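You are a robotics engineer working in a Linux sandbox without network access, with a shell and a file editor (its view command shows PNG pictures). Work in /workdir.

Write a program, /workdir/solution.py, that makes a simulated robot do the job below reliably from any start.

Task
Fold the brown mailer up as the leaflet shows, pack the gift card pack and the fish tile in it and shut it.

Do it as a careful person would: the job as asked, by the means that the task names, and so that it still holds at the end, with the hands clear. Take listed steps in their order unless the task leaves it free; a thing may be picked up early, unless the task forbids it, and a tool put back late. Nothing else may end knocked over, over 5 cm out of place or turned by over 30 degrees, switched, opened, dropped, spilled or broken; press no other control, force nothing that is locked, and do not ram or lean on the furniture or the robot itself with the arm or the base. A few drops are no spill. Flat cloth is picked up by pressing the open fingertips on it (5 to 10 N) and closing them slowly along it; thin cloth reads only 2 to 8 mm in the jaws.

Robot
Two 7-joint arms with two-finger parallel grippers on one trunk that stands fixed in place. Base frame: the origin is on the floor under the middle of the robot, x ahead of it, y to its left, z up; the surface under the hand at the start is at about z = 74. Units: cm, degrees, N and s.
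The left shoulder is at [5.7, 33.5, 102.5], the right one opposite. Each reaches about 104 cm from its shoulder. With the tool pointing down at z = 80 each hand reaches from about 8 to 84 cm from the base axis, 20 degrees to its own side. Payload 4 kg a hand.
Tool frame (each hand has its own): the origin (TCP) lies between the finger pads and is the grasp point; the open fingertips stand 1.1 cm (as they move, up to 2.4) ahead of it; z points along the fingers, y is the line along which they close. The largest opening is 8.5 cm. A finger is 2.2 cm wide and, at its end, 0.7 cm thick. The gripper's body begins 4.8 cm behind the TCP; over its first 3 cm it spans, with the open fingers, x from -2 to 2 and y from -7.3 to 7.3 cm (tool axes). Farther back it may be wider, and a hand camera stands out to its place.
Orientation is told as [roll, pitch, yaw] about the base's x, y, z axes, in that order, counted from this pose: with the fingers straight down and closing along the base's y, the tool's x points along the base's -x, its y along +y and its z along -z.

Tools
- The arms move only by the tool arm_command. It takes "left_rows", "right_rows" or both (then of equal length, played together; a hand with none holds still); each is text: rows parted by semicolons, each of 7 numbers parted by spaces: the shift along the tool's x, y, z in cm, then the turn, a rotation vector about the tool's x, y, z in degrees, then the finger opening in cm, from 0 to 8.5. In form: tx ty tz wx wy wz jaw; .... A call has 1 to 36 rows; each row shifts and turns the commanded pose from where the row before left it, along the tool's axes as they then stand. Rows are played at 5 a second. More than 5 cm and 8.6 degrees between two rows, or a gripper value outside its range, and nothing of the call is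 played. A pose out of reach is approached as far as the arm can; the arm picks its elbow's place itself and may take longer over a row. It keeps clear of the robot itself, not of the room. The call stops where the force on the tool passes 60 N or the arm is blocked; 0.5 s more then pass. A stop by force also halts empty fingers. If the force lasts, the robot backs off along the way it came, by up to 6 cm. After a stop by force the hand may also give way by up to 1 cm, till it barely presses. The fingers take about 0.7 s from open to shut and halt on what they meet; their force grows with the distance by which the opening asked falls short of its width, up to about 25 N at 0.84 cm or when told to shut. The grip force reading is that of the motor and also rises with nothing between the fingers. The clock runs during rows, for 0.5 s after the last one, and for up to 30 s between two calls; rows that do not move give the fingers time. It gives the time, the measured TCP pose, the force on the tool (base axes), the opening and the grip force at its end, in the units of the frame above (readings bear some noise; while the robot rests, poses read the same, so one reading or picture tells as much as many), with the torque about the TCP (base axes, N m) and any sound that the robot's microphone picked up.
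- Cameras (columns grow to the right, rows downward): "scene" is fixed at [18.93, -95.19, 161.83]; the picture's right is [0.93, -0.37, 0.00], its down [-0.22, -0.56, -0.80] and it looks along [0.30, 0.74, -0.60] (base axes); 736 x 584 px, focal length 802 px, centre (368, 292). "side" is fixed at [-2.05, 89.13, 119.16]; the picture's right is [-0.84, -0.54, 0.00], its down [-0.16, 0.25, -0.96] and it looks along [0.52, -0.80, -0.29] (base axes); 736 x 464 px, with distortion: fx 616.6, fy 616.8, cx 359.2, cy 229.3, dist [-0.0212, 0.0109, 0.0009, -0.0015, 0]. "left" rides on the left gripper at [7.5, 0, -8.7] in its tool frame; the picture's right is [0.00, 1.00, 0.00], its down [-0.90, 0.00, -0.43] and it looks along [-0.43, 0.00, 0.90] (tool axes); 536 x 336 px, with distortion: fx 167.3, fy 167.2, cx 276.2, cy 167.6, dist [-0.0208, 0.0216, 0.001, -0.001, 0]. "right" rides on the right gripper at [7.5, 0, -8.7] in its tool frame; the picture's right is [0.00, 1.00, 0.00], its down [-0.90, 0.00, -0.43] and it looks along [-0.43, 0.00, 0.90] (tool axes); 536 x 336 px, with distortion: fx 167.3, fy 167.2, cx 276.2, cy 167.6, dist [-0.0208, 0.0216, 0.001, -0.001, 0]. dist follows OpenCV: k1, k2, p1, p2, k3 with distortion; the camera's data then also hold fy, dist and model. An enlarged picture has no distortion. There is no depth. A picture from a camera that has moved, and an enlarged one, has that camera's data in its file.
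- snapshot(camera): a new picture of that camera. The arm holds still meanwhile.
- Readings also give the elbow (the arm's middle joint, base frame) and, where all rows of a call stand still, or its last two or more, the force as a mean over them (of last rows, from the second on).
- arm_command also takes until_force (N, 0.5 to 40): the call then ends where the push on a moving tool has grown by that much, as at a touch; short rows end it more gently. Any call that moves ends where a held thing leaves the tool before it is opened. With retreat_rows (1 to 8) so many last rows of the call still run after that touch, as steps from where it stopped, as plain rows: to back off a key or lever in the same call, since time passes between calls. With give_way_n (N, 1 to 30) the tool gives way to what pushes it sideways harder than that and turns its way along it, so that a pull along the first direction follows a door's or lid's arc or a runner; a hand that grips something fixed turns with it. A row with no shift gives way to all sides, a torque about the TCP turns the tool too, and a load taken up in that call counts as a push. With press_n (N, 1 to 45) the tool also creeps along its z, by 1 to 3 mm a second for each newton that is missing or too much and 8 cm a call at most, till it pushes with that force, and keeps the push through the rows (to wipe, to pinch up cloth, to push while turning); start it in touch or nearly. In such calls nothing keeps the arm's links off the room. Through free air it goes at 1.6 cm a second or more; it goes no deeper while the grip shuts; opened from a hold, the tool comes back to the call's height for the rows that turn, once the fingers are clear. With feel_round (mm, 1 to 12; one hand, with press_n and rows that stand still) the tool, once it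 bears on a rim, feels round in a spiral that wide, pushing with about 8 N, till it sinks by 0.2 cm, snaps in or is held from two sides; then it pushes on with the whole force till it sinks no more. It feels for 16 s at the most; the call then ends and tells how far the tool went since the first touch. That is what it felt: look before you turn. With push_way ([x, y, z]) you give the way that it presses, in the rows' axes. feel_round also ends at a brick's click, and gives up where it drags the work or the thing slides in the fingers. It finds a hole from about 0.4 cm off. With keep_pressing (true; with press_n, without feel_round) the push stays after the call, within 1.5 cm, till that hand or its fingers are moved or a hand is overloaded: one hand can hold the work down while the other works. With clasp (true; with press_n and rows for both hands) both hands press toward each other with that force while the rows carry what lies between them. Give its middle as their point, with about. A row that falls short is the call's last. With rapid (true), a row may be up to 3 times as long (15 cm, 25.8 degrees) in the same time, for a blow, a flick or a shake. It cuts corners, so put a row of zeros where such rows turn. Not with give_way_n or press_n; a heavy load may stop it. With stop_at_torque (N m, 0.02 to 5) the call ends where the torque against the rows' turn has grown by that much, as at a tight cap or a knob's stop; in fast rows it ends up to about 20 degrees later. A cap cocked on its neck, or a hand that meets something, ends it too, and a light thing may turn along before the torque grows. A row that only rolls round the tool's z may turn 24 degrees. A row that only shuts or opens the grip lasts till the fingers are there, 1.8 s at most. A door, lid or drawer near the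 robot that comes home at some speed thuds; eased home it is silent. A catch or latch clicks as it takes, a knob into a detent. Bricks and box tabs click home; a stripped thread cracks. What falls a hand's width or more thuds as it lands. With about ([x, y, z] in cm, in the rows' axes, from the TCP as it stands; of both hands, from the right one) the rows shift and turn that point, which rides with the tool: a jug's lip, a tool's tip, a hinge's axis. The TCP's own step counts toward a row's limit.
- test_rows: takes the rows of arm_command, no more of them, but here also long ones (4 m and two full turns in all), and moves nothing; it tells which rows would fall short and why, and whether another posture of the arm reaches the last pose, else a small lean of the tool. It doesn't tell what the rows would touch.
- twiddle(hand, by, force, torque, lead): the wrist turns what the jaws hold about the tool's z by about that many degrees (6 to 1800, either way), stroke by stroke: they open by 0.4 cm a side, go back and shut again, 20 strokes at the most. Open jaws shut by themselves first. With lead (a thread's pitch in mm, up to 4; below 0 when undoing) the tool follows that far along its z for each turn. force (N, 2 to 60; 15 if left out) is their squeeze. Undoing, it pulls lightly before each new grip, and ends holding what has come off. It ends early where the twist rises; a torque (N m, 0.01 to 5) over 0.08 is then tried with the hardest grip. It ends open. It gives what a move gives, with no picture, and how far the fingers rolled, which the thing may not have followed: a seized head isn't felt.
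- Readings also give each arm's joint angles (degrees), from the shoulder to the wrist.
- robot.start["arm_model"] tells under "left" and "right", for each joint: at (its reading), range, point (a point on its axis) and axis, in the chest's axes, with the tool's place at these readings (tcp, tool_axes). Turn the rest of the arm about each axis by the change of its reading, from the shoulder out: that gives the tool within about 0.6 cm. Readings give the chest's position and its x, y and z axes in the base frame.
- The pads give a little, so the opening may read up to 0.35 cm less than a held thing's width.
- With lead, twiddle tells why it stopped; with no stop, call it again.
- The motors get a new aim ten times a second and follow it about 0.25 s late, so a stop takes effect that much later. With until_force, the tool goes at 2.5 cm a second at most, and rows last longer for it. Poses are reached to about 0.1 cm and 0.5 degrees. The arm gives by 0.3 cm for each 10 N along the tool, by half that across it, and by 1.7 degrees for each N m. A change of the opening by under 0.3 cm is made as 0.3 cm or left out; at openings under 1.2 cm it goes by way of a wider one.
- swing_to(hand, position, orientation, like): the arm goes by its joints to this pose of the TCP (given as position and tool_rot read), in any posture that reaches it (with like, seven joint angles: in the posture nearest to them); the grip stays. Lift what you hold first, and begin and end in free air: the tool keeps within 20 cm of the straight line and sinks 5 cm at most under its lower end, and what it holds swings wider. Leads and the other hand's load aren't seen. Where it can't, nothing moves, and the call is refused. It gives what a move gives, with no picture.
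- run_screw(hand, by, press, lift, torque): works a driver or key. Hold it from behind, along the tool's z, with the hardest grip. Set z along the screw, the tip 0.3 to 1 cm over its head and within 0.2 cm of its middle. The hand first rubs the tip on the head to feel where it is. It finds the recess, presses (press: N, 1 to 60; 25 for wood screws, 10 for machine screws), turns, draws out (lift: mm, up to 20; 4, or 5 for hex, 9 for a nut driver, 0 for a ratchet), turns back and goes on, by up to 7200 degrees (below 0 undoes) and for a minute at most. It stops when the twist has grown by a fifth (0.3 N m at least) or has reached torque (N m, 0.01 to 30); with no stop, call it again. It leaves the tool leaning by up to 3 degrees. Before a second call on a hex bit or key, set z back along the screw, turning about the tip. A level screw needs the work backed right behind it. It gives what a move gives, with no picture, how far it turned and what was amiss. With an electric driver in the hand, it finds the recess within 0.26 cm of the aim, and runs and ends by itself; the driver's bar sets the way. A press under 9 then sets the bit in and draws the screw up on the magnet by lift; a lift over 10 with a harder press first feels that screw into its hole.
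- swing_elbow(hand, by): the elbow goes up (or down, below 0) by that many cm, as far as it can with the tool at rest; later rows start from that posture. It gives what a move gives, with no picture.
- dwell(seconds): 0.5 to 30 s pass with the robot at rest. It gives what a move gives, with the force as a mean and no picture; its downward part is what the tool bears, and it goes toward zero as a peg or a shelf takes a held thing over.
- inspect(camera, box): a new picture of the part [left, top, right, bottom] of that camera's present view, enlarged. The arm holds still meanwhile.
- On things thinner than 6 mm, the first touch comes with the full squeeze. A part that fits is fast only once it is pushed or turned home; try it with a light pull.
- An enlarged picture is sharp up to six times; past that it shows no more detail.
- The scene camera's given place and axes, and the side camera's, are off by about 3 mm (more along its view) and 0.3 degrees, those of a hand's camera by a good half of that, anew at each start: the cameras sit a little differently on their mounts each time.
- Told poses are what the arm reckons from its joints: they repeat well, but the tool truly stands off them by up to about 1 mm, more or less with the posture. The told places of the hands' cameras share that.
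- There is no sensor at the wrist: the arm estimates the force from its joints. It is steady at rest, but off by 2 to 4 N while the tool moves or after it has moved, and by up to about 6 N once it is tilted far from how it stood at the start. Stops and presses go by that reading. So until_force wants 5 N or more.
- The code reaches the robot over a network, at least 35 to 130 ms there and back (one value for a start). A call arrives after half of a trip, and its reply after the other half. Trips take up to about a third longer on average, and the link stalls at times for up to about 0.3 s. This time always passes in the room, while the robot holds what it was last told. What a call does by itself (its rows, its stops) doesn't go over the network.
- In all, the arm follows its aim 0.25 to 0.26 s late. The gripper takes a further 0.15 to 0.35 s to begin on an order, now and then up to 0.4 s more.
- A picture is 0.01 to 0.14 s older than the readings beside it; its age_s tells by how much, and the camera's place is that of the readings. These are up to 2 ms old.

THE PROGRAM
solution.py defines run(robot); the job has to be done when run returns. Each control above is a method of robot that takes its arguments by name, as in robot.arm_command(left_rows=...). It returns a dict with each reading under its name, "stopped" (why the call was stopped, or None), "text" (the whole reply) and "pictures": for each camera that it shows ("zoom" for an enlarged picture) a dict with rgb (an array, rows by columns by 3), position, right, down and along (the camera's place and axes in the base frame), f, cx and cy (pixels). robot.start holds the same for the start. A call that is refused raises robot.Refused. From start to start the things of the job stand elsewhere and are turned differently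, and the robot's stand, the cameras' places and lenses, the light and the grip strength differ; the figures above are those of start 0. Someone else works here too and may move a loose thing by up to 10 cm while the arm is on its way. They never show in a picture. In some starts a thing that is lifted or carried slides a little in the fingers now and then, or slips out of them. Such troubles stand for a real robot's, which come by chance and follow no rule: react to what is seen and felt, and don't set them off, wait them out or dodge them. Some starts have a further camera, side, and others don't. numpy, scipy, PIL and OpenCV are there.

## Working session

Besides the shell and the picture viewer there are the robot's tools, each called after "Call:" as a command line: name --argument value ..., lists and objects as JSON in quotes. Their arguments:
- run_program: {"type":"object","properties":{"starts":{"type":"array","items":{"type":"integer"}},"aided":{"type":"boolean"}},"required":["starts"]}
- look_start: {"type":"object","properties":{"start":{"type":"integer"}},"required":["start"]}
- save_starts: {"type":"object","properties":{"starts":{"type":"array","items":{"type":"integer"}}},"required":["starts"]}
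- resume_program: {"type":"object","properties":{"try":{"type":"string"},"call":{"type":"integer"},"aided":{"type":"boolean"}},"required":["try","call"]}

Start 0 reads:
time_s: 0.0
left_position: [32.56, 55.48, 105.34]
left_tool_rot: [-0.1, 0.0, 0.1]
left_wrist_force: [0.0, 0.0, 0.0]
left_ft_torque: [0.0, 0.0, 0.0]
left_opening: 8.53
left_grasp_force: 0.1
left_joint angles: [-31.5, 5.9, 10.0, 99.0, -1.1, 75.3, -138.3]
left_elbow: [9.49, 35.79, 144.3]
right_position: [49.56, -22.24, 105.93]
right_tool_rot: [0.0, -0.1, 0.1]
right_wrist_force: [0.0, 0.0, 0.0]
right_ft_torque: [0.0, 0.0, 0.0]
right_opening: 8.53
right_grasp_force: 0.1
right_joint angles: [-23.3, 31.4, -63.7, 79.2, 28.0, 86.1, 141.5]
right_elbow: [25.28, -42.31, 138.71]
chest position: [0.01, 0.01, 102.48]
chest axes: [[1.0, 0.0004, 0.0], [-0.0004, 1.0, 0.0], [0.0, 0.0, 1.0]]
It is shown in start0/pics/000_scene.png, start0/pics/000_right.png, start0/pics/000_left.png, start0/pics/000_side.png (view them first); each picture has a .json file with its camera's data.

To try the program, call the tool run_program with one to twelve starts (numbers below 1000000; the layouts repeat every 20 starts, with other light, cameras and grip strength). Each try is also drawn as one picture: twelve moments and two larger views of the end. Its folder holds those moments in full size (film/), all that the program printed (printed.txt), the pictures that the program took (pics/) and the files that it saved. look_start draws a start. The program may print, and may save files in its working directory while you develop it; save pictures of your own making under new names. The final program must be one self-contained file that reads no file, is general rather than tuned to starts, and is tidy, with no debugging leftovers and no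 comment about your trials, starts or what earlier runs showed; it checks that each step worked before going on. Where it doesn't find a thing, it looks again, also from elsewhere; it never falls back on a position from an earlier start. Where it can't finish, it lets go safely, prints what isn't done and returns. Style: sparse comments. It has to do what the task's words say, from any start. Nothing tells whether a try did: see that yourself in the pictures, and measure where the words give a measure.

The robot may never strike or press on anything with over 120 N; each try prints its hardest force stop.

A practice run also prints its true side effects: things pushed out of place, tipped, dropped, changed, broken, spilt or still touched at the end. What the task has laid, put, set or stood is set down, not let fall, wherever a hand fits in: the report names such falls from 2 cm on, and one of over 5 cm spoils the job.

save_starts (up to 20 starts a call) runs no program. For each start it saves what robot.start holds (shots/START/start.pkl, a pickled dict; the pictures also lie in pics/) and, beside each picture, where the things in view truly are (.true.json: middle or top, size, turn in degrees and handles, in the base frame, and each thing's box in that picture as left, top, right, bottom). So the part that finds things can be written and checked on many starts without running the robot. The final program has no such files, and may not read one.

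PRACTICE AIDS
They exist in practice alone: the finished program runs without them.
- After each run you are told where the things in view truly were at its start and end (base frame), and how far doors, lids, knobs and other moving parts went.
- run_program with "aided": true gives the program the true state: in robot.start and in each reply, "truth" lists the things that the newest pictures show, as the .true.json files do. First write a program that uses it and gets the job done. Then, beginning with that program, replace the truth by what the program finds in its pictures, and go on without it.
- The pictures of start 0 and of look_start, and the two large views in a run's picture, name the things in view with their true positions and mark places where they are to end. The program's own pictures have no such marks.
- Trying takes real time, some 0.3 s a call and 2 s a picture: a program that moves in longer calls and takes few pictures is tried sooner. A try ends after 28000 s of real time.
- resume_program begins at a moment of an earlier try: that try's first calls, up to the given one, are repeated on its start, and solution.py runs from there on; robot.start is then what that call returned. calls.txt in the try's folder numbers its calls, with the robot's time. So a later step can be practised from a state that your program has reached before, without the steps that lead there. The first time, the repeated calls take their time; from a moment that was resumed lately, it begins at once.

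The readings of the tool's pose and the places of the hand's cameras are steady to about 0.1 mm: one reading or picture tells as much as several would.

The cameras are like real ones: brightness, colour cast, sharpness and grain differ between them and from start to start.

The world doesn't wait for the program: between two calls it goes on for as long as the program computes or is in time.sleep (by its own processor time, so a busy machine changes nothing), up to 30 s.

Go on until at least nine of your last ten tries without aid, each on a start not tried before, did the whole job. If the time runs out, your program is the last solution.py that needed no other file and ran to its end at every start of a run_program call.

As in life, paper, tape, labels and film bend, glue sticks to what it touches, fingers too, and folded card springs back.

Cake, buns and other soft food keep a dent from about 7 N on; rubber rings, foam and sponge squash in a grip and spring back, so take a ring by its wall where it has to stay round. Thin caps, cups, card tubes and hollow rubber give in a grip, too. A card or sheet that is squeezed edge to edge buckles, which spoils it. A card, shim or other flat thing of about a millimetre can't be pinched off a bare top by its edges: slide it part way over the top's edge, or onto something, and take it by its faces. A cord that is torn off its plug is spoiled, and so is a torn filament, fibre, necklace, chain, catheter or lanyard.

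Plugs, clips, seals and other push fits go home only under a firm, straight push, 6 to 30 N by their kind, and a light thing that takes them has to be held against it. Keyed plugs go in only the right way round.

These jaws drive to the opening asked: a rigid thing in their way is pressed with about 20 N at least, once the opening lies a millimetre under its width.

```bash
cd /workdir; ls -laR . | head -50; cat start0/pics/*.json | head -150; nproc; free -g
```

```text
.:
total 16
drwxr-xr-x  4 agent agent 4096 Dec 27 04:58 .
drwxr-xr-x 22 root  root  4096 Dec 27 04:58 ..
drwxr-xr-x  2 agent agent 4096 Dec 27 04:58 pics
drwxr-xr-x  3 agent agent 4096 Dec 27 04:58 start0

./pics:
total 8
drwxr-xr-x 2 agent agent 4096 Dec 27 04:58 .
drwxr-xr-x 4 agent agent 4096 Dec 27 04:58 ..

./start0:
total 12
drwxr-xr-x 3 agent agent 4096 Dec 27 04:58 .
drwxr-xr-x 4 agent agent 4096 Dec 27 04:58 ..
drwxr-xr-x 2 agent agent 4096 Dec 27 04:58 pics

./start0/pics:
total 1776
drwxr-xr-x 2 agent agent   4096 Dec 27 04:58 .
drwxr-xr-x 3 agent agent   4096 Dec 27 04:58 ..
-rw-r--r-- 1 agent agent    271 Jan  1  1970 000_left.json
-rw-r--r-- 1 agent agent 273402 Jan  1  1970 000_left.png
-rw-r--r-- 1 agent agent    271 Jan  1  1970 000_right.json
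-rw-r--r-- 1 agent agent 297651 Jan  1  1970 000_right.png
-rw-r--r-- 1 agent agent    195 Jan  1  1970 000_scene.json
-rw-r--r-- 1 agent agent 705809 Jan  1  1970 000_scene.png
-rw-r--r-- 1 agent agent    276 Jan  1  1970 000_side.json
-rw-r--r-- 1 agent agent 510749 Jan  1  1970 000_side.png
{"position": [25.13, 55.5, 114.07], "right": [-0.0008, 1.0, -0.0012], "down": [0.9023, 0.0013, 0.4311], "along": [0.4311, -0.0008, -0.9023], "f": 167.3, "cx": 276.2, "cy": 167.6, "fy": 167.2, "dist": [-0.0208, 0.0216, 0.001, -0.001, 0], "model": "radial", "age_s": 0.122}{"position": [42.09, -22.23, 114.73], "right": [-0.0023, 1.0, -0.001], "down": [0.9012, 0.0024, 0.4334], "along": [0.4334, 0.0001, -0.9012], "f": 167.3, "cx": 276.2, "cy": 167.6, "fy": 167.2, "dist": [-0.0208, 0.0216, 0.001, -0.001, 0], "model": "radial", "age_s": 0.134}{"position": [18.93, -95.19, 161.83], "right": [0.9286, -0.371, 0.0], "down": [-0.2222, -0.5563, -0.8007], "along": [0.2971, 0.7436, -0.599], "f": 802.3, "cx": 368.0, "cy": 292.0, "age_s": 0.124}{"position": [-2.05, 89.13, 119.16], "right": [-0.8413, -0.5406, 0.0], "down": [-0.1594, 0.2481, -0.9555], "along": [0.5166, -0.8038, -0.2949], "f": 616.6, "cx": 359.2, "cy": 229.3, "fy": 616.8, "dist": [-0.0212, 0.0109, 0.0009, -0.0015, 0], "model": "radial", "age_s": 0.128}2
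               total        used        free      shared  buff/cache   available
Mem:               3           0           3           0           0           3
Swap:              0           0           0
```

View /workdir/start0/pics/000_scene.png

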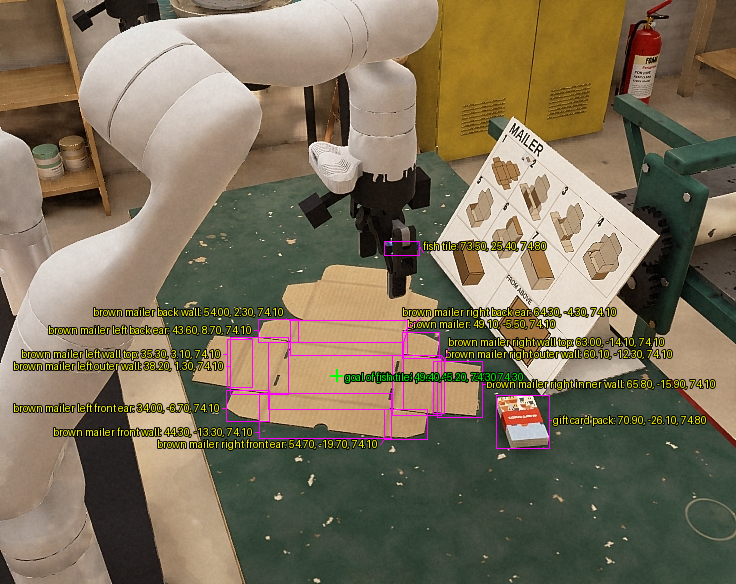

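View /workdir/start0/pics/000_right.png

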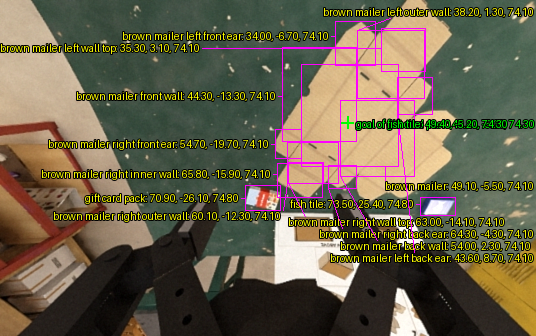

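View /workdir/start0/pics/000_left.png

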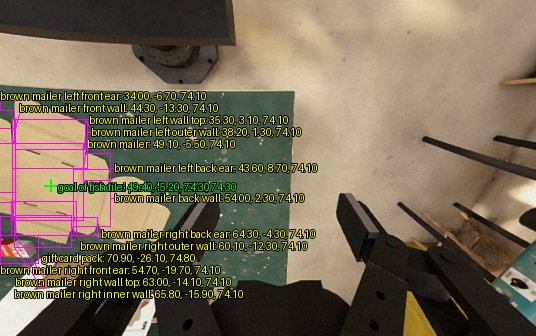

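View /workdir/start0/pics/000_side.png

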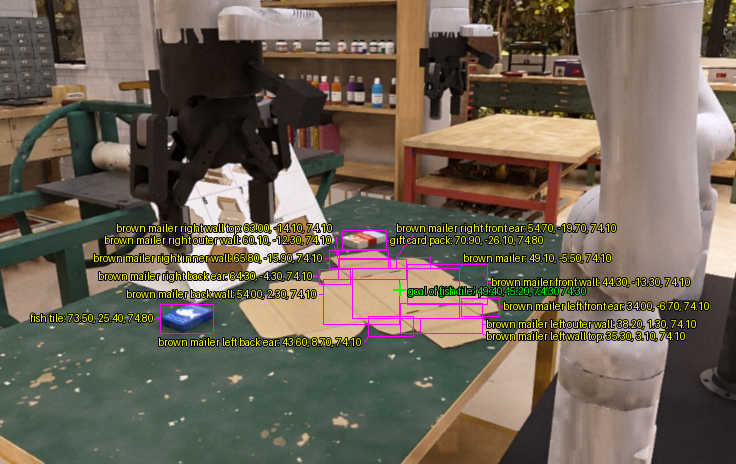

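Call:
save_starts --starts '[0,1,2,3,4,5,6,7,8,9,10,11,12,13,14,15,16,17,18,19]'

```text
shots/0: start.pkl, pics/000_scene.true.json, pics/000_right.true.json, pics/000_left.true.json, pics/000_side.true.json
shots/1: start.pkl, pics/000_scene.true.json, pics/000_right.true.json, pics/000_left.true.json, pics/000_side.true.json
shots/2: start.pkl, pics/000_scene.true.json, pics/000_right.true.json, pics/000_left.true.json, pics/000_side.true.json
shots/3: start.pkl, pics/000_scene.true.json, pics/000_right.true.json, pics/000_left.true.json, pics/000_side.true.json
shots/4: start.pkl, pics/000_scene.true.json, pics/000_right.true.json, pics/000_left.true.json, pics/000_side.true.json
shots/5: start.pkl, pics/000_scene.true.json, pics/000_right.true.json, pics/000_left.true.json, pics/000_side.true.json
shots/6: start.pkl, pics/000_scene.true.json, pics/000_right.true.json, pics/000_left.true.json, pics/000_side.true.json
shots/7: start.pkl, pics/000_scene.true.json, pics/000_right.true.json, pics/000_left.true.json, pics/000_side.true.json
shots/8: start.pkl, pics/000_scene.true.json, pics/000_right.true.json, pics/000_left.true.json, pics/000_side.true.json
shots/9: start.pkl, pics/000_scene.true.json, pics/000_right.true.json, pics/000_left.true.json, pics/000_side.true.json
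shots/10: start.pkl, pics/000_scene.true.json, pics/000_right.true.json, pics/000_left.true.json, pics/000_side.true.json
shots/11: start.pkl, pics/000_scene.true.json, pics/000_right.true.json, pics/000_left.true.json, pics/000_side.true.json
shots/12: start.pkl, pics/000_scene.true.json, pics/000_right.true.json, pics/000_left.true.json, pics/000_side.true.json
shots/13: start.pkl, pics/000_scene.true.json, pics/000_right.true.json, pics/000_left.true.json, pics/000_side.true.json
shots/14: start.pkl, pics/000_scene.true.json, pics/000_right.true.json, pics/000_left.true.json, pics/000_side.true.json
shots/15: start.pkl, pics/000_scene.true.json, pics/000_right.true.json, pics/000_left.true.json, pics/000_side.true.json
shots/16: start.pkl, pics/000_scene.true.json, pics/000_right.true.json, pics/000_left.true.json, pics/000_side.true.json
shots/17: start.pkl, pics/000_scene.true.json, pics/000_right.true.json, pics/000_left.true.json, pics/000_side.true.json
shots/18: start.pkl, pics/000_scene.true.json, pics/000_right.true.json, pics/000_left.true.json, pics/000_side.true.json
shots/19: start.pkl, pics/000_scene.true.json, pics/000_right.true.json, pics/000_left.true.json, pics/000_side.true.json
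```

```bash
cd /workdir; ls shots/0 shots/0/pics; python3 -c "
import json
for n in ['scene','right']:
    d=json.load(open(f'shots/0/pics/000_{n}.true.json'))
    print(type(d))
    for t in (d if isinstance(d,list) else d.items()): print(t)
import pickle
s=pickle.load(open('shots/0/start.pkl','rb'))
for k,v in s.items():
    if k!='pictures': print(k,v)
for k,v in s['pictures'].items(): print(k,{a:b for a,b in v.items() if a!='rgb'})
"; python3 -V; pip list 2>/dev/null
```

```text
shots/0:
pics
start.pkl

shots/0/pics:
000_left.json
000_left.png
000_left.true.json
000_right.json
000_right.png
000_right.true.json
000_scene.json
000_scene.png
000_scene.true.json
000_side.json
000_side.png
000_side.true.json
<class 'dict'>
('time_s', 0.0)
('things', [{'name': 'brown mailer', 'centre': [49.1, -5.5, 74.1], 'size': [19.6, 12.3, 0.3], 'yaw': -32.0, 'tilt': 0, 'foot_top_z': [74.0, 74.3], 'box': [268, 342, 403, 409]}, {'name': 'gift card pack', 'centre': [70.9, -26.1, 74.8], 'size': [5.5, 8.8, 1.6], 'yaw': 165.0, 'tilt': 0, 'foot_top_z': [74.0, 75.6], 'box': [496, 395, 549, 448]}, {'name': 'brown mailer inside', 'top': [49.4, -5.2, 74.3], 'size': [15.2, 9.6], 'yaw': -32.0}, {'name': 'fish tile', 'centre': [73.5, 25.4, 74.8], 'size': [5.4, 6.8, 1.6], 'yaw': 180.0, 'tilt': 0, 'foot_top_z': [74.0, 75.6], 'box': [384, 241, 419, 255]}, {'name': 'brown mailer right front ear', 'centre': [54.7, -19.7, 74.1], 'handles': [[56.8, -20.5, 74.1]], 'moves': 'turns', 'axis': [-0.53, -0.85, 0.0], 'pivot': [52.3, -18.4, 74.1], 'now': -0.0, 'shut_open': [90.0, 0.0], 'box': [384, 409, 427, 439]}, {'name': 'brown mailer front wall', 'centre': [44.3, -13.3, 74.1], 'moves': 'turns', 'axis': [-0.85, 0.53, 0.0], 'pivot': [45.9, -10.7, 74.1], 'now': 0.0, 'shut_open': [90.0, 0.0], 'box': [259, 393, 391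, 438]}, {'name': 'brown mailer right outer wall', 'centre': [60.1, -12.3, 74.1], 'moves': 'turns', 'axis': [-0.53, -0.85, 0.0], 'pivot': [57.5, -10.7, 74.1], 'now': 0.0, 'shut_open': [90.0, 0.0], 'box': [392, 355, 441, 415]}, {'name': 'brown mailer right wall top', 'centre': [63.0, -14.1, 74.1], 'moves': 'turns', 'axis': [-0.53, -0.85, 0.0], 'pivot': [62.7, -13.9, 74.1], 'now': 0.0, 'shut_open': [90.0, 0.0], 'box': [433, 361, 444, 413]}, {'name': 'brown mailer right inner wall', 'centre': [65.8, -15.9, 74.1], 'handles': [[67.7, -17.1, 74.1]], 'moves': 'turns', 'axis': [-0.53, -0.85, 0.0], 'pivot': [63.2, -14.3, 74.1], 'now': 0.0, 'shut_open': [90.0, 0.0], 'box': [437, 361, 482, 417]}, {'name': 'brown mailer left front ear', 'centre': [34.0, -6.7, 74.1], 'handles': [[32.3, -5.2, 74.1]], 'moves': 'turns', 'axis': [0.53, 0.85, 0.0], 'pivot': [36.2, -8.4, 74.1], 'now': -0.0, 'shut_open': [90.0, 0.0], 'box': [226, 390, 269, 421]}, {'name': 'brown mailer right back ear', 'centre': [64.3, -4.3, 74.1], 'handles': [[66.0, -5.8, 74.1]], 'moves': 'turns', 'axis': [-0.53, -0.85, 0.0], 'pivot': [62.1, -2.7, 74.1], 'now': 0.0, 'shut_open': [90.0, 0.0], 'box': [402, 332, 439, 358]}, {'name': 'brown mailer back wall', 'centre': [54.0, 2.3, 74.1], 'moves': 'turns', 'axis': [0.85, -0.53, 0.0], 'pivot': [52.4, -0.3, 74.1], 'now': -0.0, 'shut_open': [90.0, 0.0], 'box': [290, 320, 407, 355]}, {'name': 'brown mailer left outer wall', 'centre': [38.2, 1.3, 74.1], 'moves': 'turns', 'axis': [0.53, 0.85, 0.0], 'pivot': [40.8, -0.3, 74.1], 'now': 0.0, 'shut_open': [90.0, 0.0], 'box': [230, 337, 288, 394]}, {'name': 'brown mailer left wall top', 'centre': [35.3, 3.1, 74.1], 'moves': 'turns', 'axis': [0.53, 0.85, 0.0], 'pivot': [35.6, 2.9, 74.1], 'now': 0.0, 'shut_open': [90.0, 0.0], 'box': [227, 339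, 252, 387]}, {'name': 'brown mailer left back ear', 'centre': [43.6, 8.7, 74.1], 'handles': [[41.5, 9.5, 74.1]], 'moves': 'turns', 'axis': [0.53, 0.85, 0.0], 'pivot': [46.0, 7.4, 74.1], 'now': 0.0, 'shut_open': [90.0, 0.0], 'box': [258, 319, 298, 342]}])
<class 'dict'>
('time_s', 0.0)
('things', [{'name': 'brown mailer', 'centre': [49.1, -5.5, 74.1], 'size': [19.6, 12.3, 0.3], 'yaw': -32.0, 'tilt': 0, 'foot_top_z': [74.0, 74.3], 'box': [301, 64, 398, 166]}, {'name': 'gift card pack', 'centre': [70.9, -26.1, 74.8], 'size': [5.5, 8.8, 1.6], 'yaw': 165.0, 'tilt': 0, 'foot_top_z': [74.0, 75.6], 'box': [245, 185, 280, 210]}, {'name': 'brown mailer inside', 'top': [49.4, -5.2, 74.3], 'size': [15.2, 9.6], 'yaw': -32.0}, {'name': 'fish tile', 'centre': [73.5, 25.4, 74.8], 'size': [5.4, 6.8, 1.6], 'yaw': 180.0, 'tilt': 0, 'foot_top_z': [74.0, 75.6], 'box': [420, 197, 455, 215]}, {'name': 'brown mailer right front ear', 'centre': [54.7, -19.7, 74.1], 'handles': [[56.8, -20.5, 74.1]], 'moves': 'turns', 'axis': [-0.53, -0.85, 0.0], 'pivot': [52.3, -18.4, 74.1], 'now': -0.0, 'shut_open': [90.0, 0.0], 'box': [275, 129, 301, 158]}, {'name': 'brown mailer front wall', 'centre': [44.3, -13.3, 74.1], 'moves': 'turns', 'axis': [-0.85, 0.53, 0.0], 'pivot': [45.9, -10.7, 74.1], 'now': 0.0, 'shut_open': [90.0, 0.0], 'box': [282, 47, 356, 141]}, {'name': 'brown mailer right outer wall', 'centre': [60.1, -12.3, 74.1], 'moves': 'turns', 'axis': [-0.53, -0.85, 0.0], 'pivot': [57.5, -10.7, 74.1], 'now': 0.0, 'shut_open': [90.0, 0.0], 'box': [287, 142, 338, 183]}, {'name': 'brown mailer right wall top', 'centre': [63.0, -14.1, 74.1], 'moves': 'turns', 'axis': [-0.53, -0.85, 0.0], 'pivot': [62.7, -13.9, 74.1], 'now': 0.0, 'shut_open': [90.0, 0.0], 'box': [288, 162, 323, 183]}, {'name': 'brown mailer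 right inner wall', 'centre': [65.8, -15.9, 74.1], 'handles': [[67.7, -17.1, 74.1]], 'moves': 'turns', 'axis': [-0.53, -0.85, 0.0], 'pivot': [63.2, -14.3, 74.1], 'now': 0.0, 'shut_open': [90.0, 0.0], 'box': [277, 163, 322, 197]}, {'name': 'brown mailer left front ear', 'centre': [34.0, -6.7, 74.1], 'handles': [[32.3, -5.2, 74.1]], 'moves': 'turns', 'axis': [0.53, 0.85, 0.0], 'pivot': [36.2, -8.4, 74.1], 'now': -0.0, 'shut_open': [90.0, 0.0], 'box': [335, 21, 375, 65]}, {'name': 'brown mailer right back ear', 'centre': [64.3, -4.3, 74.1], 'handles': [[66.0, -5.8, 74.1]], 'moves': 'turns', 'axis': [-0.53, -0.85, 0.0], 'pivot': [62.1, -2.7, 74.1], 'now': 0.0, 'shut_open': [90.0, 0.0], 'box': [328, 165, 356, 188]}, {'name': 'brown mailer back wall', 'centre': [54.0, 2.3, 74.1], 'moves': 'turns', 'axis': [0.85, -0.53, 0.0], 'pivot': [52.4, -0.3, 74.1], 'now': -0.0, 'shut_open': [90.0, 0.0], 'box': [340, 100, 414, 176]}, {'name': 'brown mailer left outer wall', 'centre': [38.2, 1.3, 74.1], 'moves': 'turns', 'axis': [0.53, 0.85, 0.0], 'pivot': [40.8, -0.3, 74.1], 'now': 0.0, 'shut_open': [90.0, 0.0], 'box': [357, 30, 424, 98]}, {'name': 'brown mailer left wall top', 'centre': [35.3, 3.1, 74.1], 'moves': 'turns', 'axis': [0.53, 0.85, 0.0], 'pivot': [35.6, 2.9, 74.1], 'now': 0.0, 'shut_open': [90.0, 0.0], 'box': [381, 28, 425, 71]}, {'name': 'brown mailer left back ear', 'centre': [43.6, 8.7, 74.1], 'handles': [[41.5, 9.5, 74.1]], 'moves': 'turns', 'axis': [0.53, 0.85, 0.0], 'pivot': [46.0, 7.4, 74.1], 'now': 0.0, 'shut_open': [90.0, 0.0], 'box': [397, 77, 432, 114]}])
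stopped None
text time_s: 0.0
left_position: [32.56, 55.48, 105.34]
left_tool_rot: [-0.1, 0.0, 0.1]
left_wrist_force: [0.0, 0.0, 0.0]
left_ft_torque: [0.0, 0.0, 0.0]
left_opening: 8.53
left_grasp_force: 0.1
left_joint angles: [-31.5, 5.9, 10.0, 99.0, -1.1, 75.3, -138.3]
left_elbow: [9.49, 35.79, 144.3]
right_position: [49.56, -22.24, 105.93]
right_tool_rot: [0.0, -0.1, 0.1]
right_wrist_force: [0.0, 0.0, 0.0]
right_ft_torque: [0.0, 0.0, 0.0]
right_opening: 8.53
right_grasp_force: 0.1
right_joint angles: [-23.3, 31.4, -63.7, 79.2, 28.0, 86.1, 141.5]
right_elbow: [25.28, -42.31, 138.71]
chest position: [0.01, 0.01, 102.48]
chest axes: [[1.0, 0.0004, 0.0], [-0.0004, 1.0, 0.0], [0.0, 0.0, 1.0]]
time_s 0.0
left_position [32.56, 55.48, 105.34]
left_tool_rot [-0.1, 0.0, 0.1]
left_wrist_force [0.0, 0.0, 0.0]
left_ft_torque [0.0, 0.0, 0.0]
left_opening 8.53
left_grasp_force 0.1
left_joint angles [-31.5, 5.9, 10.0, 99.0, -1.1, 75.3, -138.3]
left_elbow [9.49, 35.79, 144.3]
right_position [49.56, -22.24, 105.93]
right_tool_rot [0.0, -0.1, 0.1]
right_wrist_force [0.0, 0.0, 0.0]
right_ft_torque [0.0, 0.0, 0.0]
right_opening 8.53
right_grasp_force 0.1
right_joint angles [-23.3, 31.4, -63.7, 79.2, 28.0, 86.1, 141.5]
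right_elbow [25.28, -42.31, 138.71]
chest position [0.01, 0.01, 102.48]
chest axes [[1.0, 0.0004, 0.0], [-0.0004, 1.0, 0.0], [0.0, 0.0, 1.0]]
arm_model {'left': {'at': [-31.53, 5.89, 9.97, 99.0, -1.07, 75.25, -138.34], 'range': [[-175.0, 175.0], [-126.0, 126.0], [-175.0, 175.0], [2.0, 145.0], [-175.0, 175.0], [-117.0, 117.0], [-175.0, 175.0]], 'point': [[6.0, 33.0, -12.84], [5.72, 33.46, 0.0], [7.23, 35.13, 20.93], [9.49, 35.78, 41.84], [24.95, 48.72, 36.51], [32.61, 55.52, 33.8], [32.61, 55.49, 17.06]], 'axis': [[0.0, 0.0, -1.0], [-0.523, 0.8523, 0.0], [0.0875, 0.0537, 0.9947], [-0.6619, 0.7494, 0.0178], [0.7216, 0.6435, -0.2555], [-0.6656, 0.7463, -0.0004], [-0.0005, -0.0009, -1.0]], 'slides': [False, False, False, False, False, False, False], 'tcp': [32.6, 55.48, 2.85], 'tool_axes': [[-1.0, -0.0013, 0.0005], [-0.0013, 1.0, -0.0009], [-0.0005, -0.0009, -1.0]]}, 'right': {'at': [-23.34, 31.41, -63.73, 79.2, 28.02, 86.12, 141.48], 'range': [[-175.0, 175.0], [-126.0, 126.0], [-175.0, 175.0], [2.0, 145.0], [-175.0, 175.0], [-117.0, 117.0], [-175.0, 175.0]], 'point': [[6.0, -33.0, -12.84], [5.79, -33.49, 0.0], [15.6, -38.42, 17.96], [25.33, -42.31, 36.21], [41.24, -28.88, 35.12], [49.48, -22.27, 34.41], [49.51, -22.26, 17.67]], 'axis': [[0.0, 0.0, 1.0], [0.3963, 0.9181, 0.0], [-0.4784, 0.2065, -0.8535], [-0.5273, 0.7097, 0.4673], [-0.7794, -0.6229, 0.0666], [-0.6244, 0.7811, -0.0017], [-0.002, 0.0007, 1.0]], 'slides': [False, False, False, False, False, False, False], 'tcp': [49.53, -22.27, 3.46], 'tool_axes': [[-1.0, -0.0021, -0.002], [-0.0021, 1.0, -0.0007], [0.002, -0.0007, -1.0]]}}
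scene {'position': array([ 18.93, -95.19, 161.83]), 'right': array([ 0.9286, -0.371 ,  0.    ]), 'down': array([-0.2222, -0.5563, -0.8007]), 'along': array([ 0.2971,  0.7436, -0.599 ]), 'f': 802.3, 'cx': 368.0, 'cy': 292.0, 'age_s': 0.124}
right {'position': array([ 42.09, -22.23, 114.73]), 'right': array([-0.0023,  1.    , -0.001 ]), 'down': array([0.9012, 0.0024, 0.4334]), 'along': array([ 4.334e-01,  1.000e-04, -9.012e-01]), 'f': 167.3, 'cx': 276.2, 'cy': 167.6, 'fy': 167.2, 'dist': array([-0.0208,  0.0216,  0.001 , -0.001 ,  0.    ]), 'model': 'radial', 'age_s': 0.134}
left {'position': array([ 25.13,  55.5 , 114.07]), 'right': array([-8.0e-04,  1.0e+00, -1.2e-03]), 'down': array([0.9023, 0.0013, 0.4311]), 'along': array([ 4.311e-01, -8.000e-04, -9.023e-01]), 'f': 167.3, 'cx': 276.2, 'cy': 167.6, 'fy': 167.2, 'dist': array([-0.0208,  0.0216,  0.001 , -0.001 ,  0.    ]), 'model': 'radial', 'age_s': 0.122}
side {'position': array([ -2.05,  89.13, 119.16]), 'right': array([-0.8413, -0.5406,  0.    ]), 'down': array([-0.1594,  0.2481, -0.9555]), 'along': array([ 0.5166, -0.8038, -0.2949]), 'f': 616.6, 'cx': 359.2, 'cy': 229.3, 'fy': 616.8, 'dist': array([-0.0212,  0.0109,  0.0009, -0.0015,  0.    ]), 'model': 'radial', 'age_s': 0.128}
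Python 3.13.15
```

```bash
cd /workdir; python3 -c "
import json,pickle
import numpy as np
for i in range(20):
    T={}
    for n in ['scene','right','left','side']:
        try: d=json.load(open(f'shots/{i}/pics/000_{n}.true.json'))
        except: continue
        for t in d['things']: T[t['name']]=t
    s=pickle.load(open(f'shots/{i}/start.pkl','rb'))
    print(i, 'L',s['left_position'],'R',s['right_position'], 'chest',s['chest position'], list(s['pictures']), s['pictures']['scene']['position'], s['pictures']['scene']['rgb'].shape, s['pictures']['right']['rgb'].shape,s['pictures']['right']['f'])
    for k,t in T.items():
        if 'moves' not in t: print('   ',k,t.get('centre',t.get('top')),t['size'],t['yaw'])
    print('    ', len(T))
"
python3 -c "
import numpy, scipy, cv2, PIL; print(numpy.__version__, scipy.__version__, cv2.__version__, PIL.__version__)
import matplotlib"
python3 -c "
from PIL import Image
for j in range(2):
    W=Image.new('RGB',(736*3,584*3))
    for i in range(9):
        im=Image.open(f'shots/{i+9*j}/pics/000_scene.png'); W.paste(im,((i%3)*736,(i//3)*584))
    W.save(f'/tmp/m{j}.png')
"
```

```text
0 L [32.56, 55.48, 105.34] R [49.56, -22.24, 105.93] chest [0.01, 0.01, 102.48] ['scene', 'right', 'left', 'side'] [ 18.93 -95.19 161.83] (584, 736, 3) (336, 536, 3) 167.3
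    brown mailer [49.1, -5.5, 74.1] [19.6, 12.3, 0.3] -32.0
    gift card pack [70.9, -26.1, 74.8] [5.5, 8.8, 1.6] 165.0
    brown mailer inside [49.4, -5.2, 74.3] [15.2, 9.6] -32.0
    fish tile [73.5, 25.4, 74.8] [5.4, 6.8, 1.6] 180.0
     15
1 L [46.69, 27.89, 105.6] R [52.72, -13.02, 97.87] chest [0.01, 0.01, 102.46] ['scene', 'right', 'left', 'side'] [138.69 -11.27 169.15] (584, 736, 3) (336, 536, 3) 167.3
    brown mailer [53.7, 7.3, 74.1] [19.6, 12.3, 0.3] 152.0
    gift card pack [38.4, -29.2, 74.8] [5.5, 8.8, 1.6] 17.0
    brown mailer inside [53.5, 7.0, 74.3] [15.2, 9.6] 152.0
    fish tile [49.3, 32.7, 74.8] [5.4, 6.8, 1.6] -170.0
    mailer leaflet [84.3, -9.3, 87.3] [42.0, 19.3, 26.5] -99.0
     16
2 L [49.61, 22.18, 105.12] R [51.98, -15.81, 99.59] chest [0.01, -0.01, 102.48] ['scene', 'right', 'left', 'side'] [ -72.3 -119.4  227.3] (584, 736, 3) (336, 536, 3) 167.3
    brown mailer [37.7, 1.1, 74.1] [19.6, 12.3, 0.3] -72.0
    gift card pack [70.9, -24.0, 74.8] [5.5, 8.8, 1.6] 106.0
    brown mailer inside [38.0, 1.2, 74.3] [15.2, 9.6] -72.0
    fish tile [42.4, 22.7, 74.8] [5.4, 6.8, 1.6] -53.0
     16
3 L [52.76, 12.97, 98.45] R [50.23, -20.7, 100.8] chest [-0.01, -0.0, 102.49] ['scene', 'right', 'left', 'side'] [ 32.77 -63.87 153.52] (584, 736, 3) (336, 536, 3) 167.3
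    brown mailer [52.7, 0.1, 74.1] [19.6, 12.3, 0.3] 172.0
    gift card pack [55.5, -40.8, 74.8] [5.5, 8.8, 1.6] 65.0
    brown mailer inside [52.6, -0.3, 74.3] [15.2, 9.6] 172.0
    fish tile [62.9, 19.8, 74.8] [5.4, 6.8, 1.6] 98.0
     16
4 L [49.96, 21.43, 105.83] R [47.17, -27.05, 104.38] chest [-0.0, -0.01, 102.48] ['scene', 'right', 'left', 'side'] [ 29.93 -78.19 134.7 ] (584, 736, 3) (336, 536, 3) 167.3
    brown mailer [44.4, -2.8, 74.1] [19.6, 12.3, 0.3] -97.0
    gift card pack [49.1, -37.0, 74.8] [5.5, 8.8, 1.6] -31.0
    brown mailer inside [44.8, -2.9, 74.3] [15.2, 9.6] -97.0
    fish tile [60.7, 35.2, 74.8] [5.4, 6.8, 1.6] -131.0
     16
5 L [48.22, 25.12, 103.74] R [44.55, -11.23, 107.1] chest [-0.01, -0.0, 102.48] ['scene', 'right', 'left', 'side'] [ 95.33  21.01 152.89] (584, 736, 3) (336, 536, 3) 167.3
    brown mailer [37.6, 3.8, 74.1] [19.6, 12.3, 0.3] -100.0
    gift card pack [51.9, -24.8, 74.8] [5.5, 8.8, 1.6] 130.0
    brown mailer inside [38.0, 3.8, 74.3] [15.2, 9.6] -100.0
    fish tile [63.5, 27.3, 74.8] [5.4, 6.8, 1.6] 140.0
     16
6 L [49.31, 22.89, 103.43] R [48.87, -23.82, 100.28] chest [0.01, -0.01, 102.48] ['scene', 'right', 'left', 'side'] [  0.71  89.74 154.66] (584, 736, 3) (336, 536, 3) 167.3
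    brown mailer [40.7, 1.7, 74.1] [19.6, 12.3, 0.3] -104.0
    gift card pack [60.1, -26.6, 74.8] [5.5, 8.8, 1.6] -113.0
    brown mailer inside [41.1, 1.6, 74.3] [15.2, 9.6] -104.0
    fish tile [55.5, 25.0, 74.8] [5.4, 6.8, 1.6] 28.0
     16
7 L [52.67, 13.34, 101.06] R [49.16, -38.83, 97.96] chest [-0.0, 0.0, 102.49] ['scene', 'right', 'left', 'side'] [  5.91 -72.42 135.6 ] (584, 736, 3) (336, 536, 3) 167.3
    brown mailer [52.4, -10.1, 74.1] [19.6, 12.3, 0.3] 101.0
    gift card pack [40.8, -36.0, 74.8] [5.5, 8.8, 1.6] 124.0
    brown mailer inside [52.0, -10.1, 74.3] [15.2, 9.6] 101.0
    fish tile [54.2, 22.6, 74.8] [5.4, 6.8, 1.6] -63.0
     16
8 L [47.32, 26.65, 103.3] R [44.16, -12.5, 105.68] chest [0.01, -0.01, 102.49] ['scene', 'right', 'left', 'side'] [ 31.27 -65.26 149.44] (584, 736, 3) (336, 536, 3) 167.3
    brown mailer [40.6, 5.9, 74.1] [19.6, 12.3, 0.3] 155.0
    gift card pack [49.1, -32.9, 74.8] [5.5, 8.8, 1.6] 156.0
    brown mailer inside [40.5, 5.5, 74.3] [15.2, 9.6] 155.0
    fish tile [60.3, 27.8, 74.8] [5.4, 6.8, 1.6] -49.0
     16
9 L [48.56, 39.68, 106.76] R [47.56, -55.8, 103.18] chest [-0.0, 0.01, 102.49] ['scene', 'right', 'left', 'side'] [-31.09 -88.81 221.79] (584, 736, 3) (336, 536, 3) 167.3
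    brown mailer [42.8, 16.9, 74.1] [19.6, 12.3, 0.3] -94.0
    gift card pack [66.1, -18.3, 74.8] [5.5, 8.8, 1.6] 42.0
    brown mailer inside [43.2, 16.9, 74.3] [15.2, 9.6] -94.0
    fish tile [57.7, 33.7, 74.8] [5.4, 6.8, 1.6] -36.0
     13
10 L [44.78, 30.81, 105.41] R [37.36, -4.29, 104.46] chest [0.02, 0.0, 102.49] ['scene', 'right', 'left', 'side'] [ 38.65  79.06 147.02] (584, 736, 3) (336, 536, 3) 167.3
    brown mailer [39.4, 12.2, 74.1] [19.6, 12.3, 0.3] -115.0
    gift card pack [56.5, -20.9, 74.8] [5.5, 8.8, 1.6] -65.0
    brown mailer inside [39.8, 12.0, 74.3] [15.2, 9.6] -115.0
    fish tile [54.5, 42.7, 74.8] [5.4, 6.8, 1.6] 126.0
     16
11 L [50.56, 19.82, 102.05] R [49.7, -21.95, 99.04] chest [-0.01, -0.0, 102.49] ['scene', 'right', 'left', 'side'] [   2.17 -100.83  148.93] (584, 736, 3) (336, 536, 3) 167.3
    brown mailer [36.0, -2.2, 74.1] [19.6, 12.3, 0.3] -109.0
    gift card pack [44.1, -30.3, 74.8] [5.5, 8.8, 1.6] 77.0
    brown mailer inside [36.3, -2.3, 74.3] [15.2, 9.6] -109.0
    fish tile [65.8, 26.0, 74.8] [5.4, 6.8, 1.6] -112.0
     16
12 L [43.89, 13.72, 105.73] R [53.05, -29.03, 99.12] chest [-0.0, 0.01, 102.48] ['scene', 'right', 'left', 'side'] [ 28.15  77.48 132.53] (584, 736, 3) (336, 536, 3) 167.3
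    brown mailer [44.9, -4.3, 74.1] [19.6, 12.3, 0.3] -74.0
    gift card pack [63.5, -24.2, 74.8] [5.5, 8.8, 1.6] -36.0
    brown mailer inside [45.3, -4.2, 74.3] [15.2, 9.6] -74.0
    fish tile [56.2, 34.3, 74.8] [5.4, 6.8, 1.6] -133.0
     16
13 L [46.27, 42.8, 105.56] R [47.84, -55.61, 104.79] chest [0.0, -0.0, 102.48] ['scene', 'right', 'left', 'side'] [ 13.87 -76.13 150.89] (584, 736, 3) (336, 536, 3) 167.3
    brown mailer [40.0, 10.9, 74.1] [19.6, 12.3, 0.3] -76.0
    gift card pack [63.9, -4.4, 74.8] [5.5, 8.8, 1.6] 128.0
    brown mailer inside [40.4, 11.0, 74.3] [15.2, 9.6] -76.0
    fish tile [49.1, 33.0, 74.8] [5.4, 6.8, 1.6] -159.0
     13
14 L [41.24, 35.44, 108.17] R [49.53, -52.0, 106.27] chest [-0.01, -0.01, 102.48] ['scene', 'right', 'left', 'side'] [ 35.44 -56.24 171.6 ] (584, 736, 3) (336, 536, 3) 167.3
    brown mailer [46.7, 20.0, 74.1] [19.6, 12.3, 0.3] -123.0
    gift card pack [62.3, -13.3, 74.8] [5.5, 8.8, 1.6] 169.0
    brown mailer inside [47.1, 19.8, 74.3] [15.2, 9.6] -123.0
    fish tile [56.5, 46.3, 74.8] [5.4, 6.8, 1.6] 113.0
     14
15 L [54.41, 31.23, 98.47] R [49.89, -33.57, 98.34] chest [-0.01, 0.0, 102.46] ['scene', 'right', 'left', 'side'] [ 99.52 -33.08 146.26] (584, 736, 3) (336, 536, 3) 167.3
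    brown mailer [32.7, 4.7, 74.1] [19.6, 12.3, 0.3] -118.0
    gift card pack [61.1, -25.3, 74.8] [5.5, 8.8, 1.6] -162.0
    brown mailer inside [33.1, 4.5, 74.3] [15.2, 9.6] -118.0
    fish tile [53.5, 29.4, 74.8] [5.4, 6.8, 1.6] -87.0
     16
16 L [52.07, 15.58, 99.16] R [51.45, -28.79, 103.62] chest [-0.01, -0.0, 102.48] ['scene', 'right', 'left', 'side'] [ 26.3  -89.11 169.03] (584, 736, 3) (336, 536, 3) 167.3
    brown mailer [46.9, -1.2, 74.1] [19.6, 12.3, 0.3] -82.0
    gift card pack [61.4, -31.4, 74.8] [5.5, 8.8, 1.6] -83.0
    brown mailer inside [47.3, -1.2, 74.3] [15.2, 9.6] -82.0
    fish tile [58.8, 24.5, 74.8] [5.4, 6.8, 1.6] -2.0
     16
17 L [51.93, 16.04, 99.31] R [47.68, -26.14, 100.83] chest [-0.02, 0.02, 102.48] ['scene', 'right', 'left', 'side'] [109.23 -10.13 145.81] (584, 736, 3) (336, 536, 3) 167.3
    brown mailer [39.3, -6.2, 74.1] [19.6, 12.3, 0.3] -71.0
    gift card pack [58.8, -28.6, 74.8] [5.5, 8.8, 1.6] -33.0
    brown mailer inside [39.7, -6.0, 74.3] [15.2, 9.6] -71.0
    fish tile [60.6, 26.2, 74.8] [5.4, 6.8, 1.6] -172.0
     16
18 L [44.79, 60.06, 105.21] R [44.2, -31.73, 106.59] chest [0.02, -0.0, 102.5] ['scene', 'right', 'left', 'side'] [  8.15  70.59 151.81] (584, 736, 3) (336, 536, 3) 167.3
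    brown mailer [56.5, -11.7, 74.1] [19.6, 12.3, 0.3] 2.0
    gift card pack [60.4, -35.2, 74.8] [5.5, 8.8, 1.6] -9.0
    brown mailer inside [56.5, -11.3, 74.3] [15.2, 9.6] 2.0
    fish tile [69.3, 25.2, 74.8] [5.4, 6.8, 1.6] -136.0
     11
19 L [49.45, 22.52, 100.06] R [51.98, -15.56, 98.92] chest [-0.01, -0.0, 102.49] ['scene', 'right', 'left', 'side'] [  5.24 -52.38 190.53] (584, 736, 3) (336, 536, 3) 167.3
    brown mailer [42.6, 3.7, 74.1] [19.6, 12.3, 0.3] -90.0
    gift card pack [72.9, -19.5, 74.8] [5.5, 8.8, 1.6] 13.0
    brown mailer inside [43.0, 3.7, 74.3] [15.2, 9.6] -90.0
    fish tile [68.4, 24.0, 74.8] [5.4, 6.8, 1.6] 93.0
     16
2.3.5 1.16.1 4.12.0 12.3.0Traceback (most recent call last):
  File "<string>", line 3, in <module>
    import matplotlib
ModuleNotFoundError: No module named 'matplotlib'
```

View /tmp/m0.png

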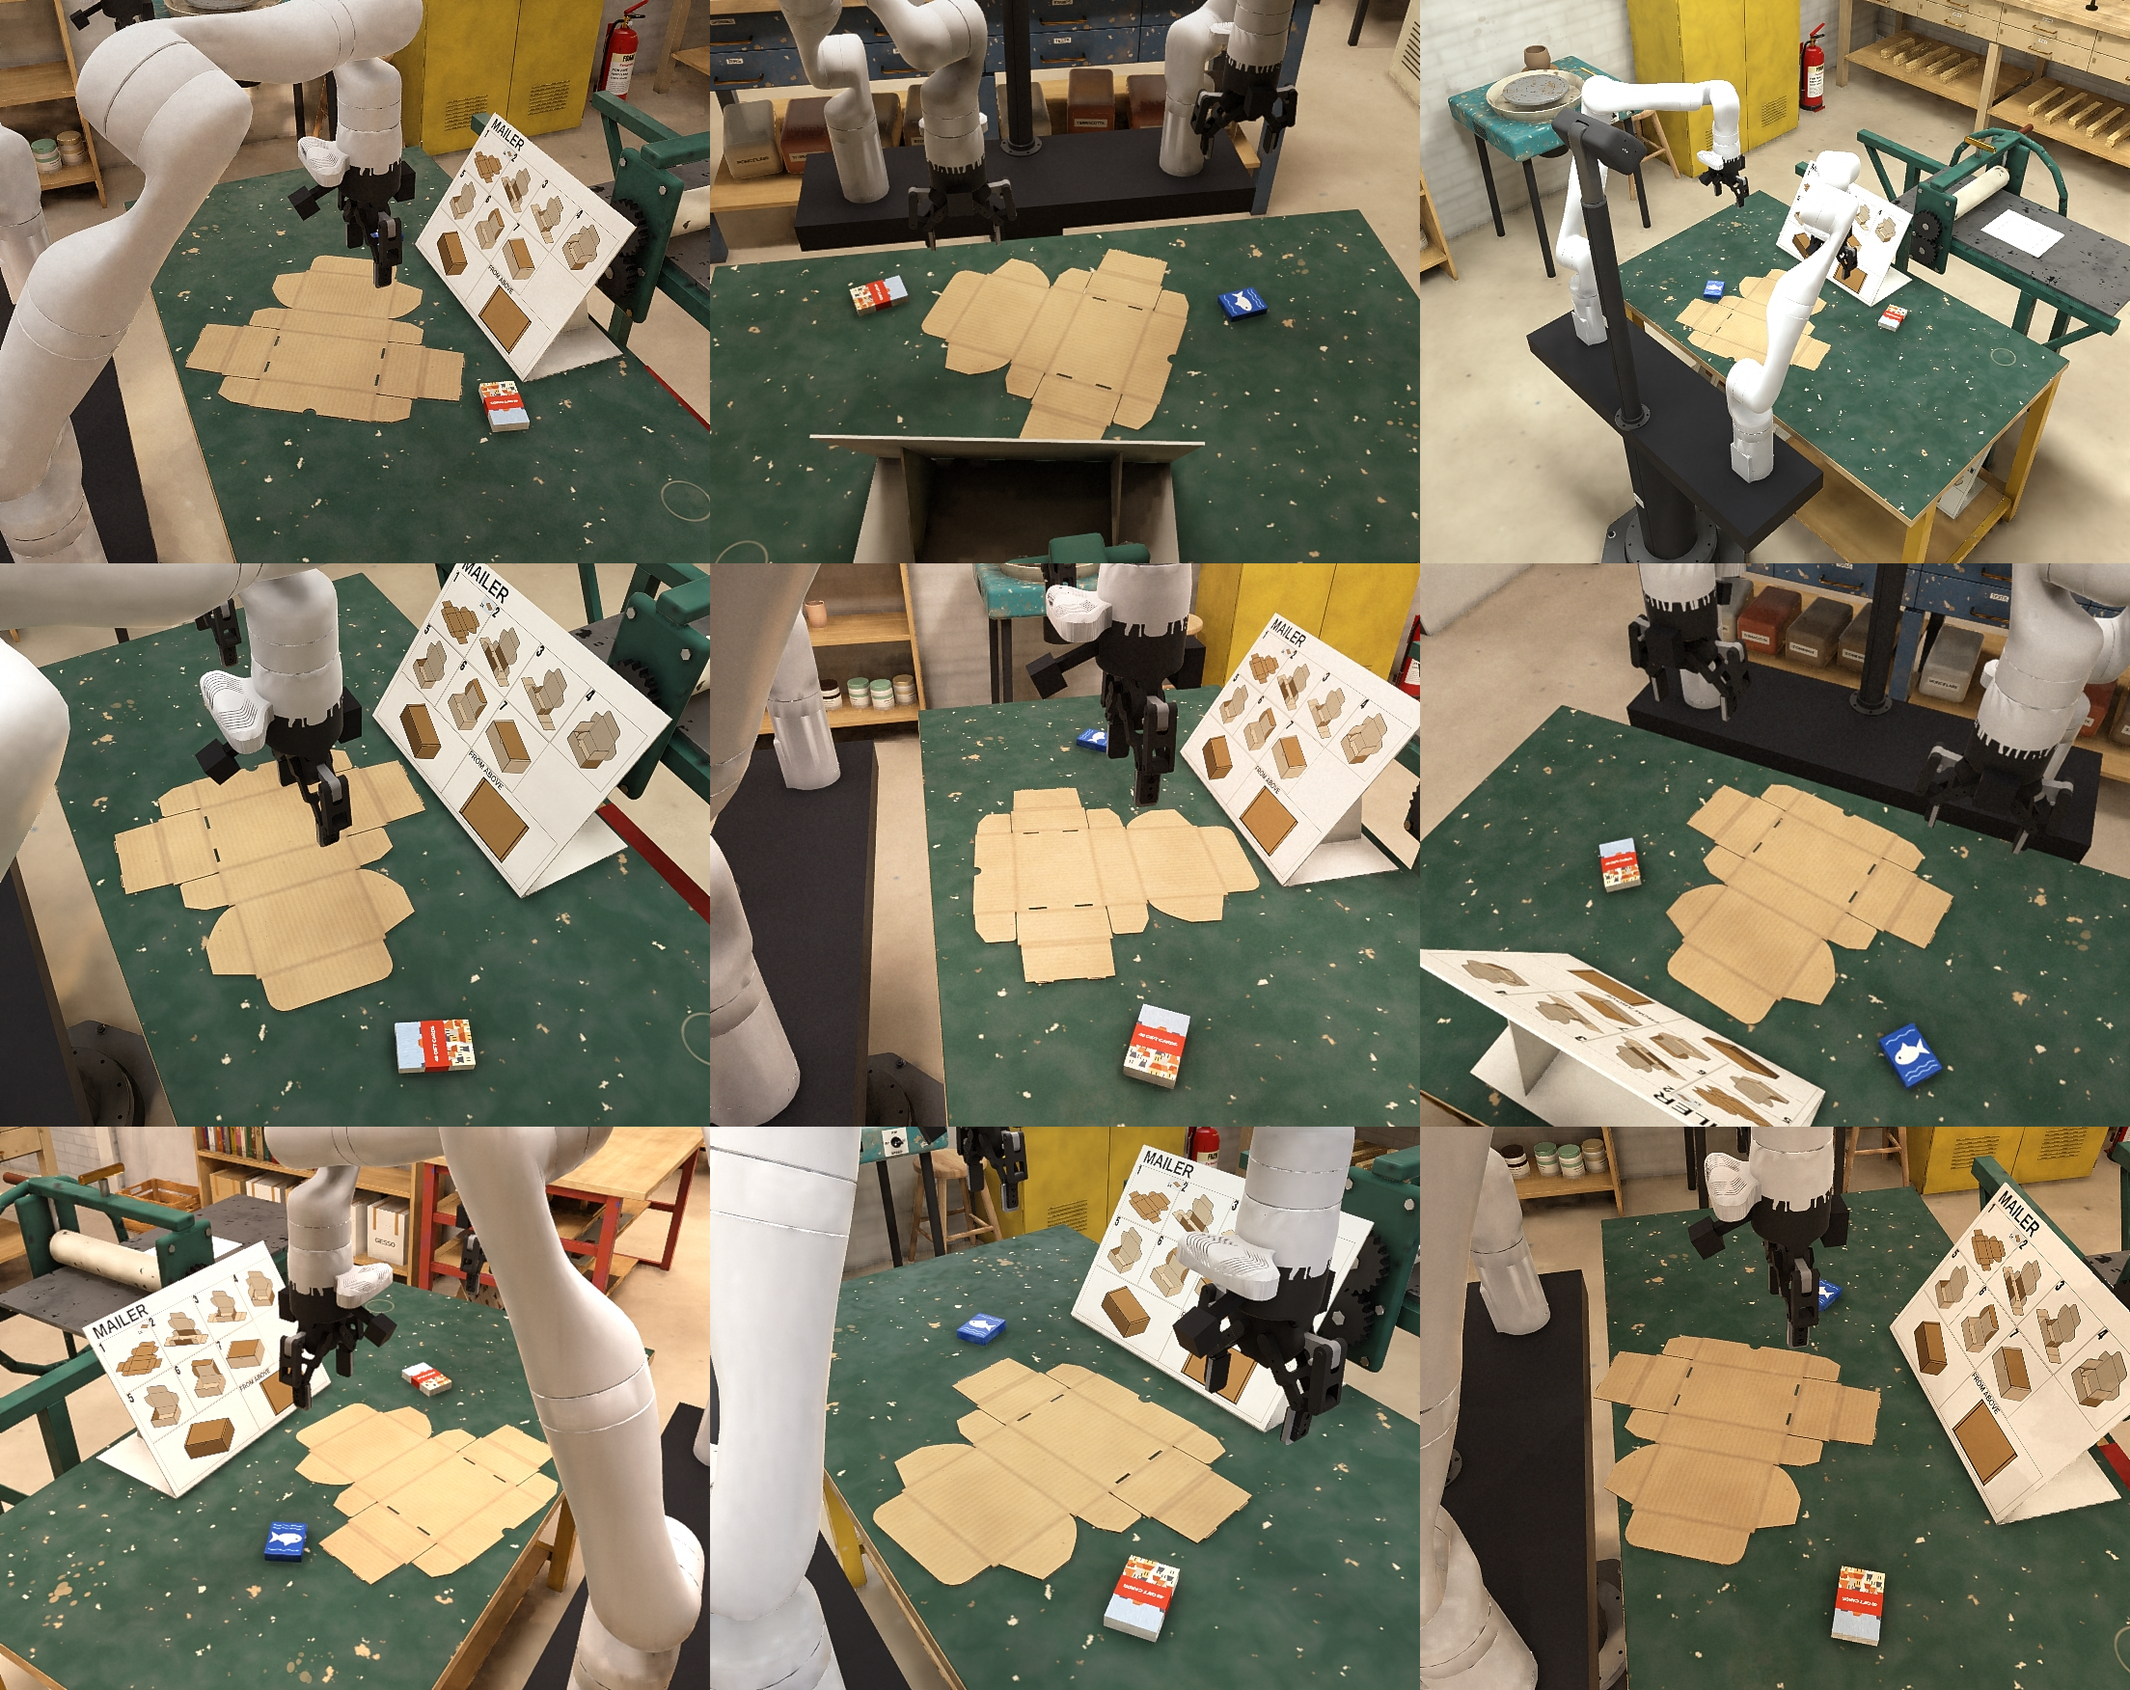

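```bash
cd /workdir; cat > solution.py <<'EOF'
import numpy as np, pickle
from PIL import Image
def run(robot):
    s=robot.start
    def z(cam,box,name):
        r=robot.inspect(camera=cam,box=box)
        p=r['pictures']['zoom']
        Image.fromarray(p['rgb']).save(name+'.png')
        print(name,{k:v for k,v in p.items() if k!='rgb'},p['rgb'].shape)
        return r
    r=z('scene',[70,120,320,390],'leaf')
    print(r['text']); print(r.keys())
    z('scene',[80,170,200,290],'leaf1')
    z('scene',[160,140,290,250],'leaf2')
    z('scene',[110,240,240,360],'leaf3')
    z('scene',[180,200,310,320],'leaf4')
    z('scene',[290,270,600,500],'blank')
    for t in s.get('truth',[]): print(t)
EOF
```

```text
(no output)
```

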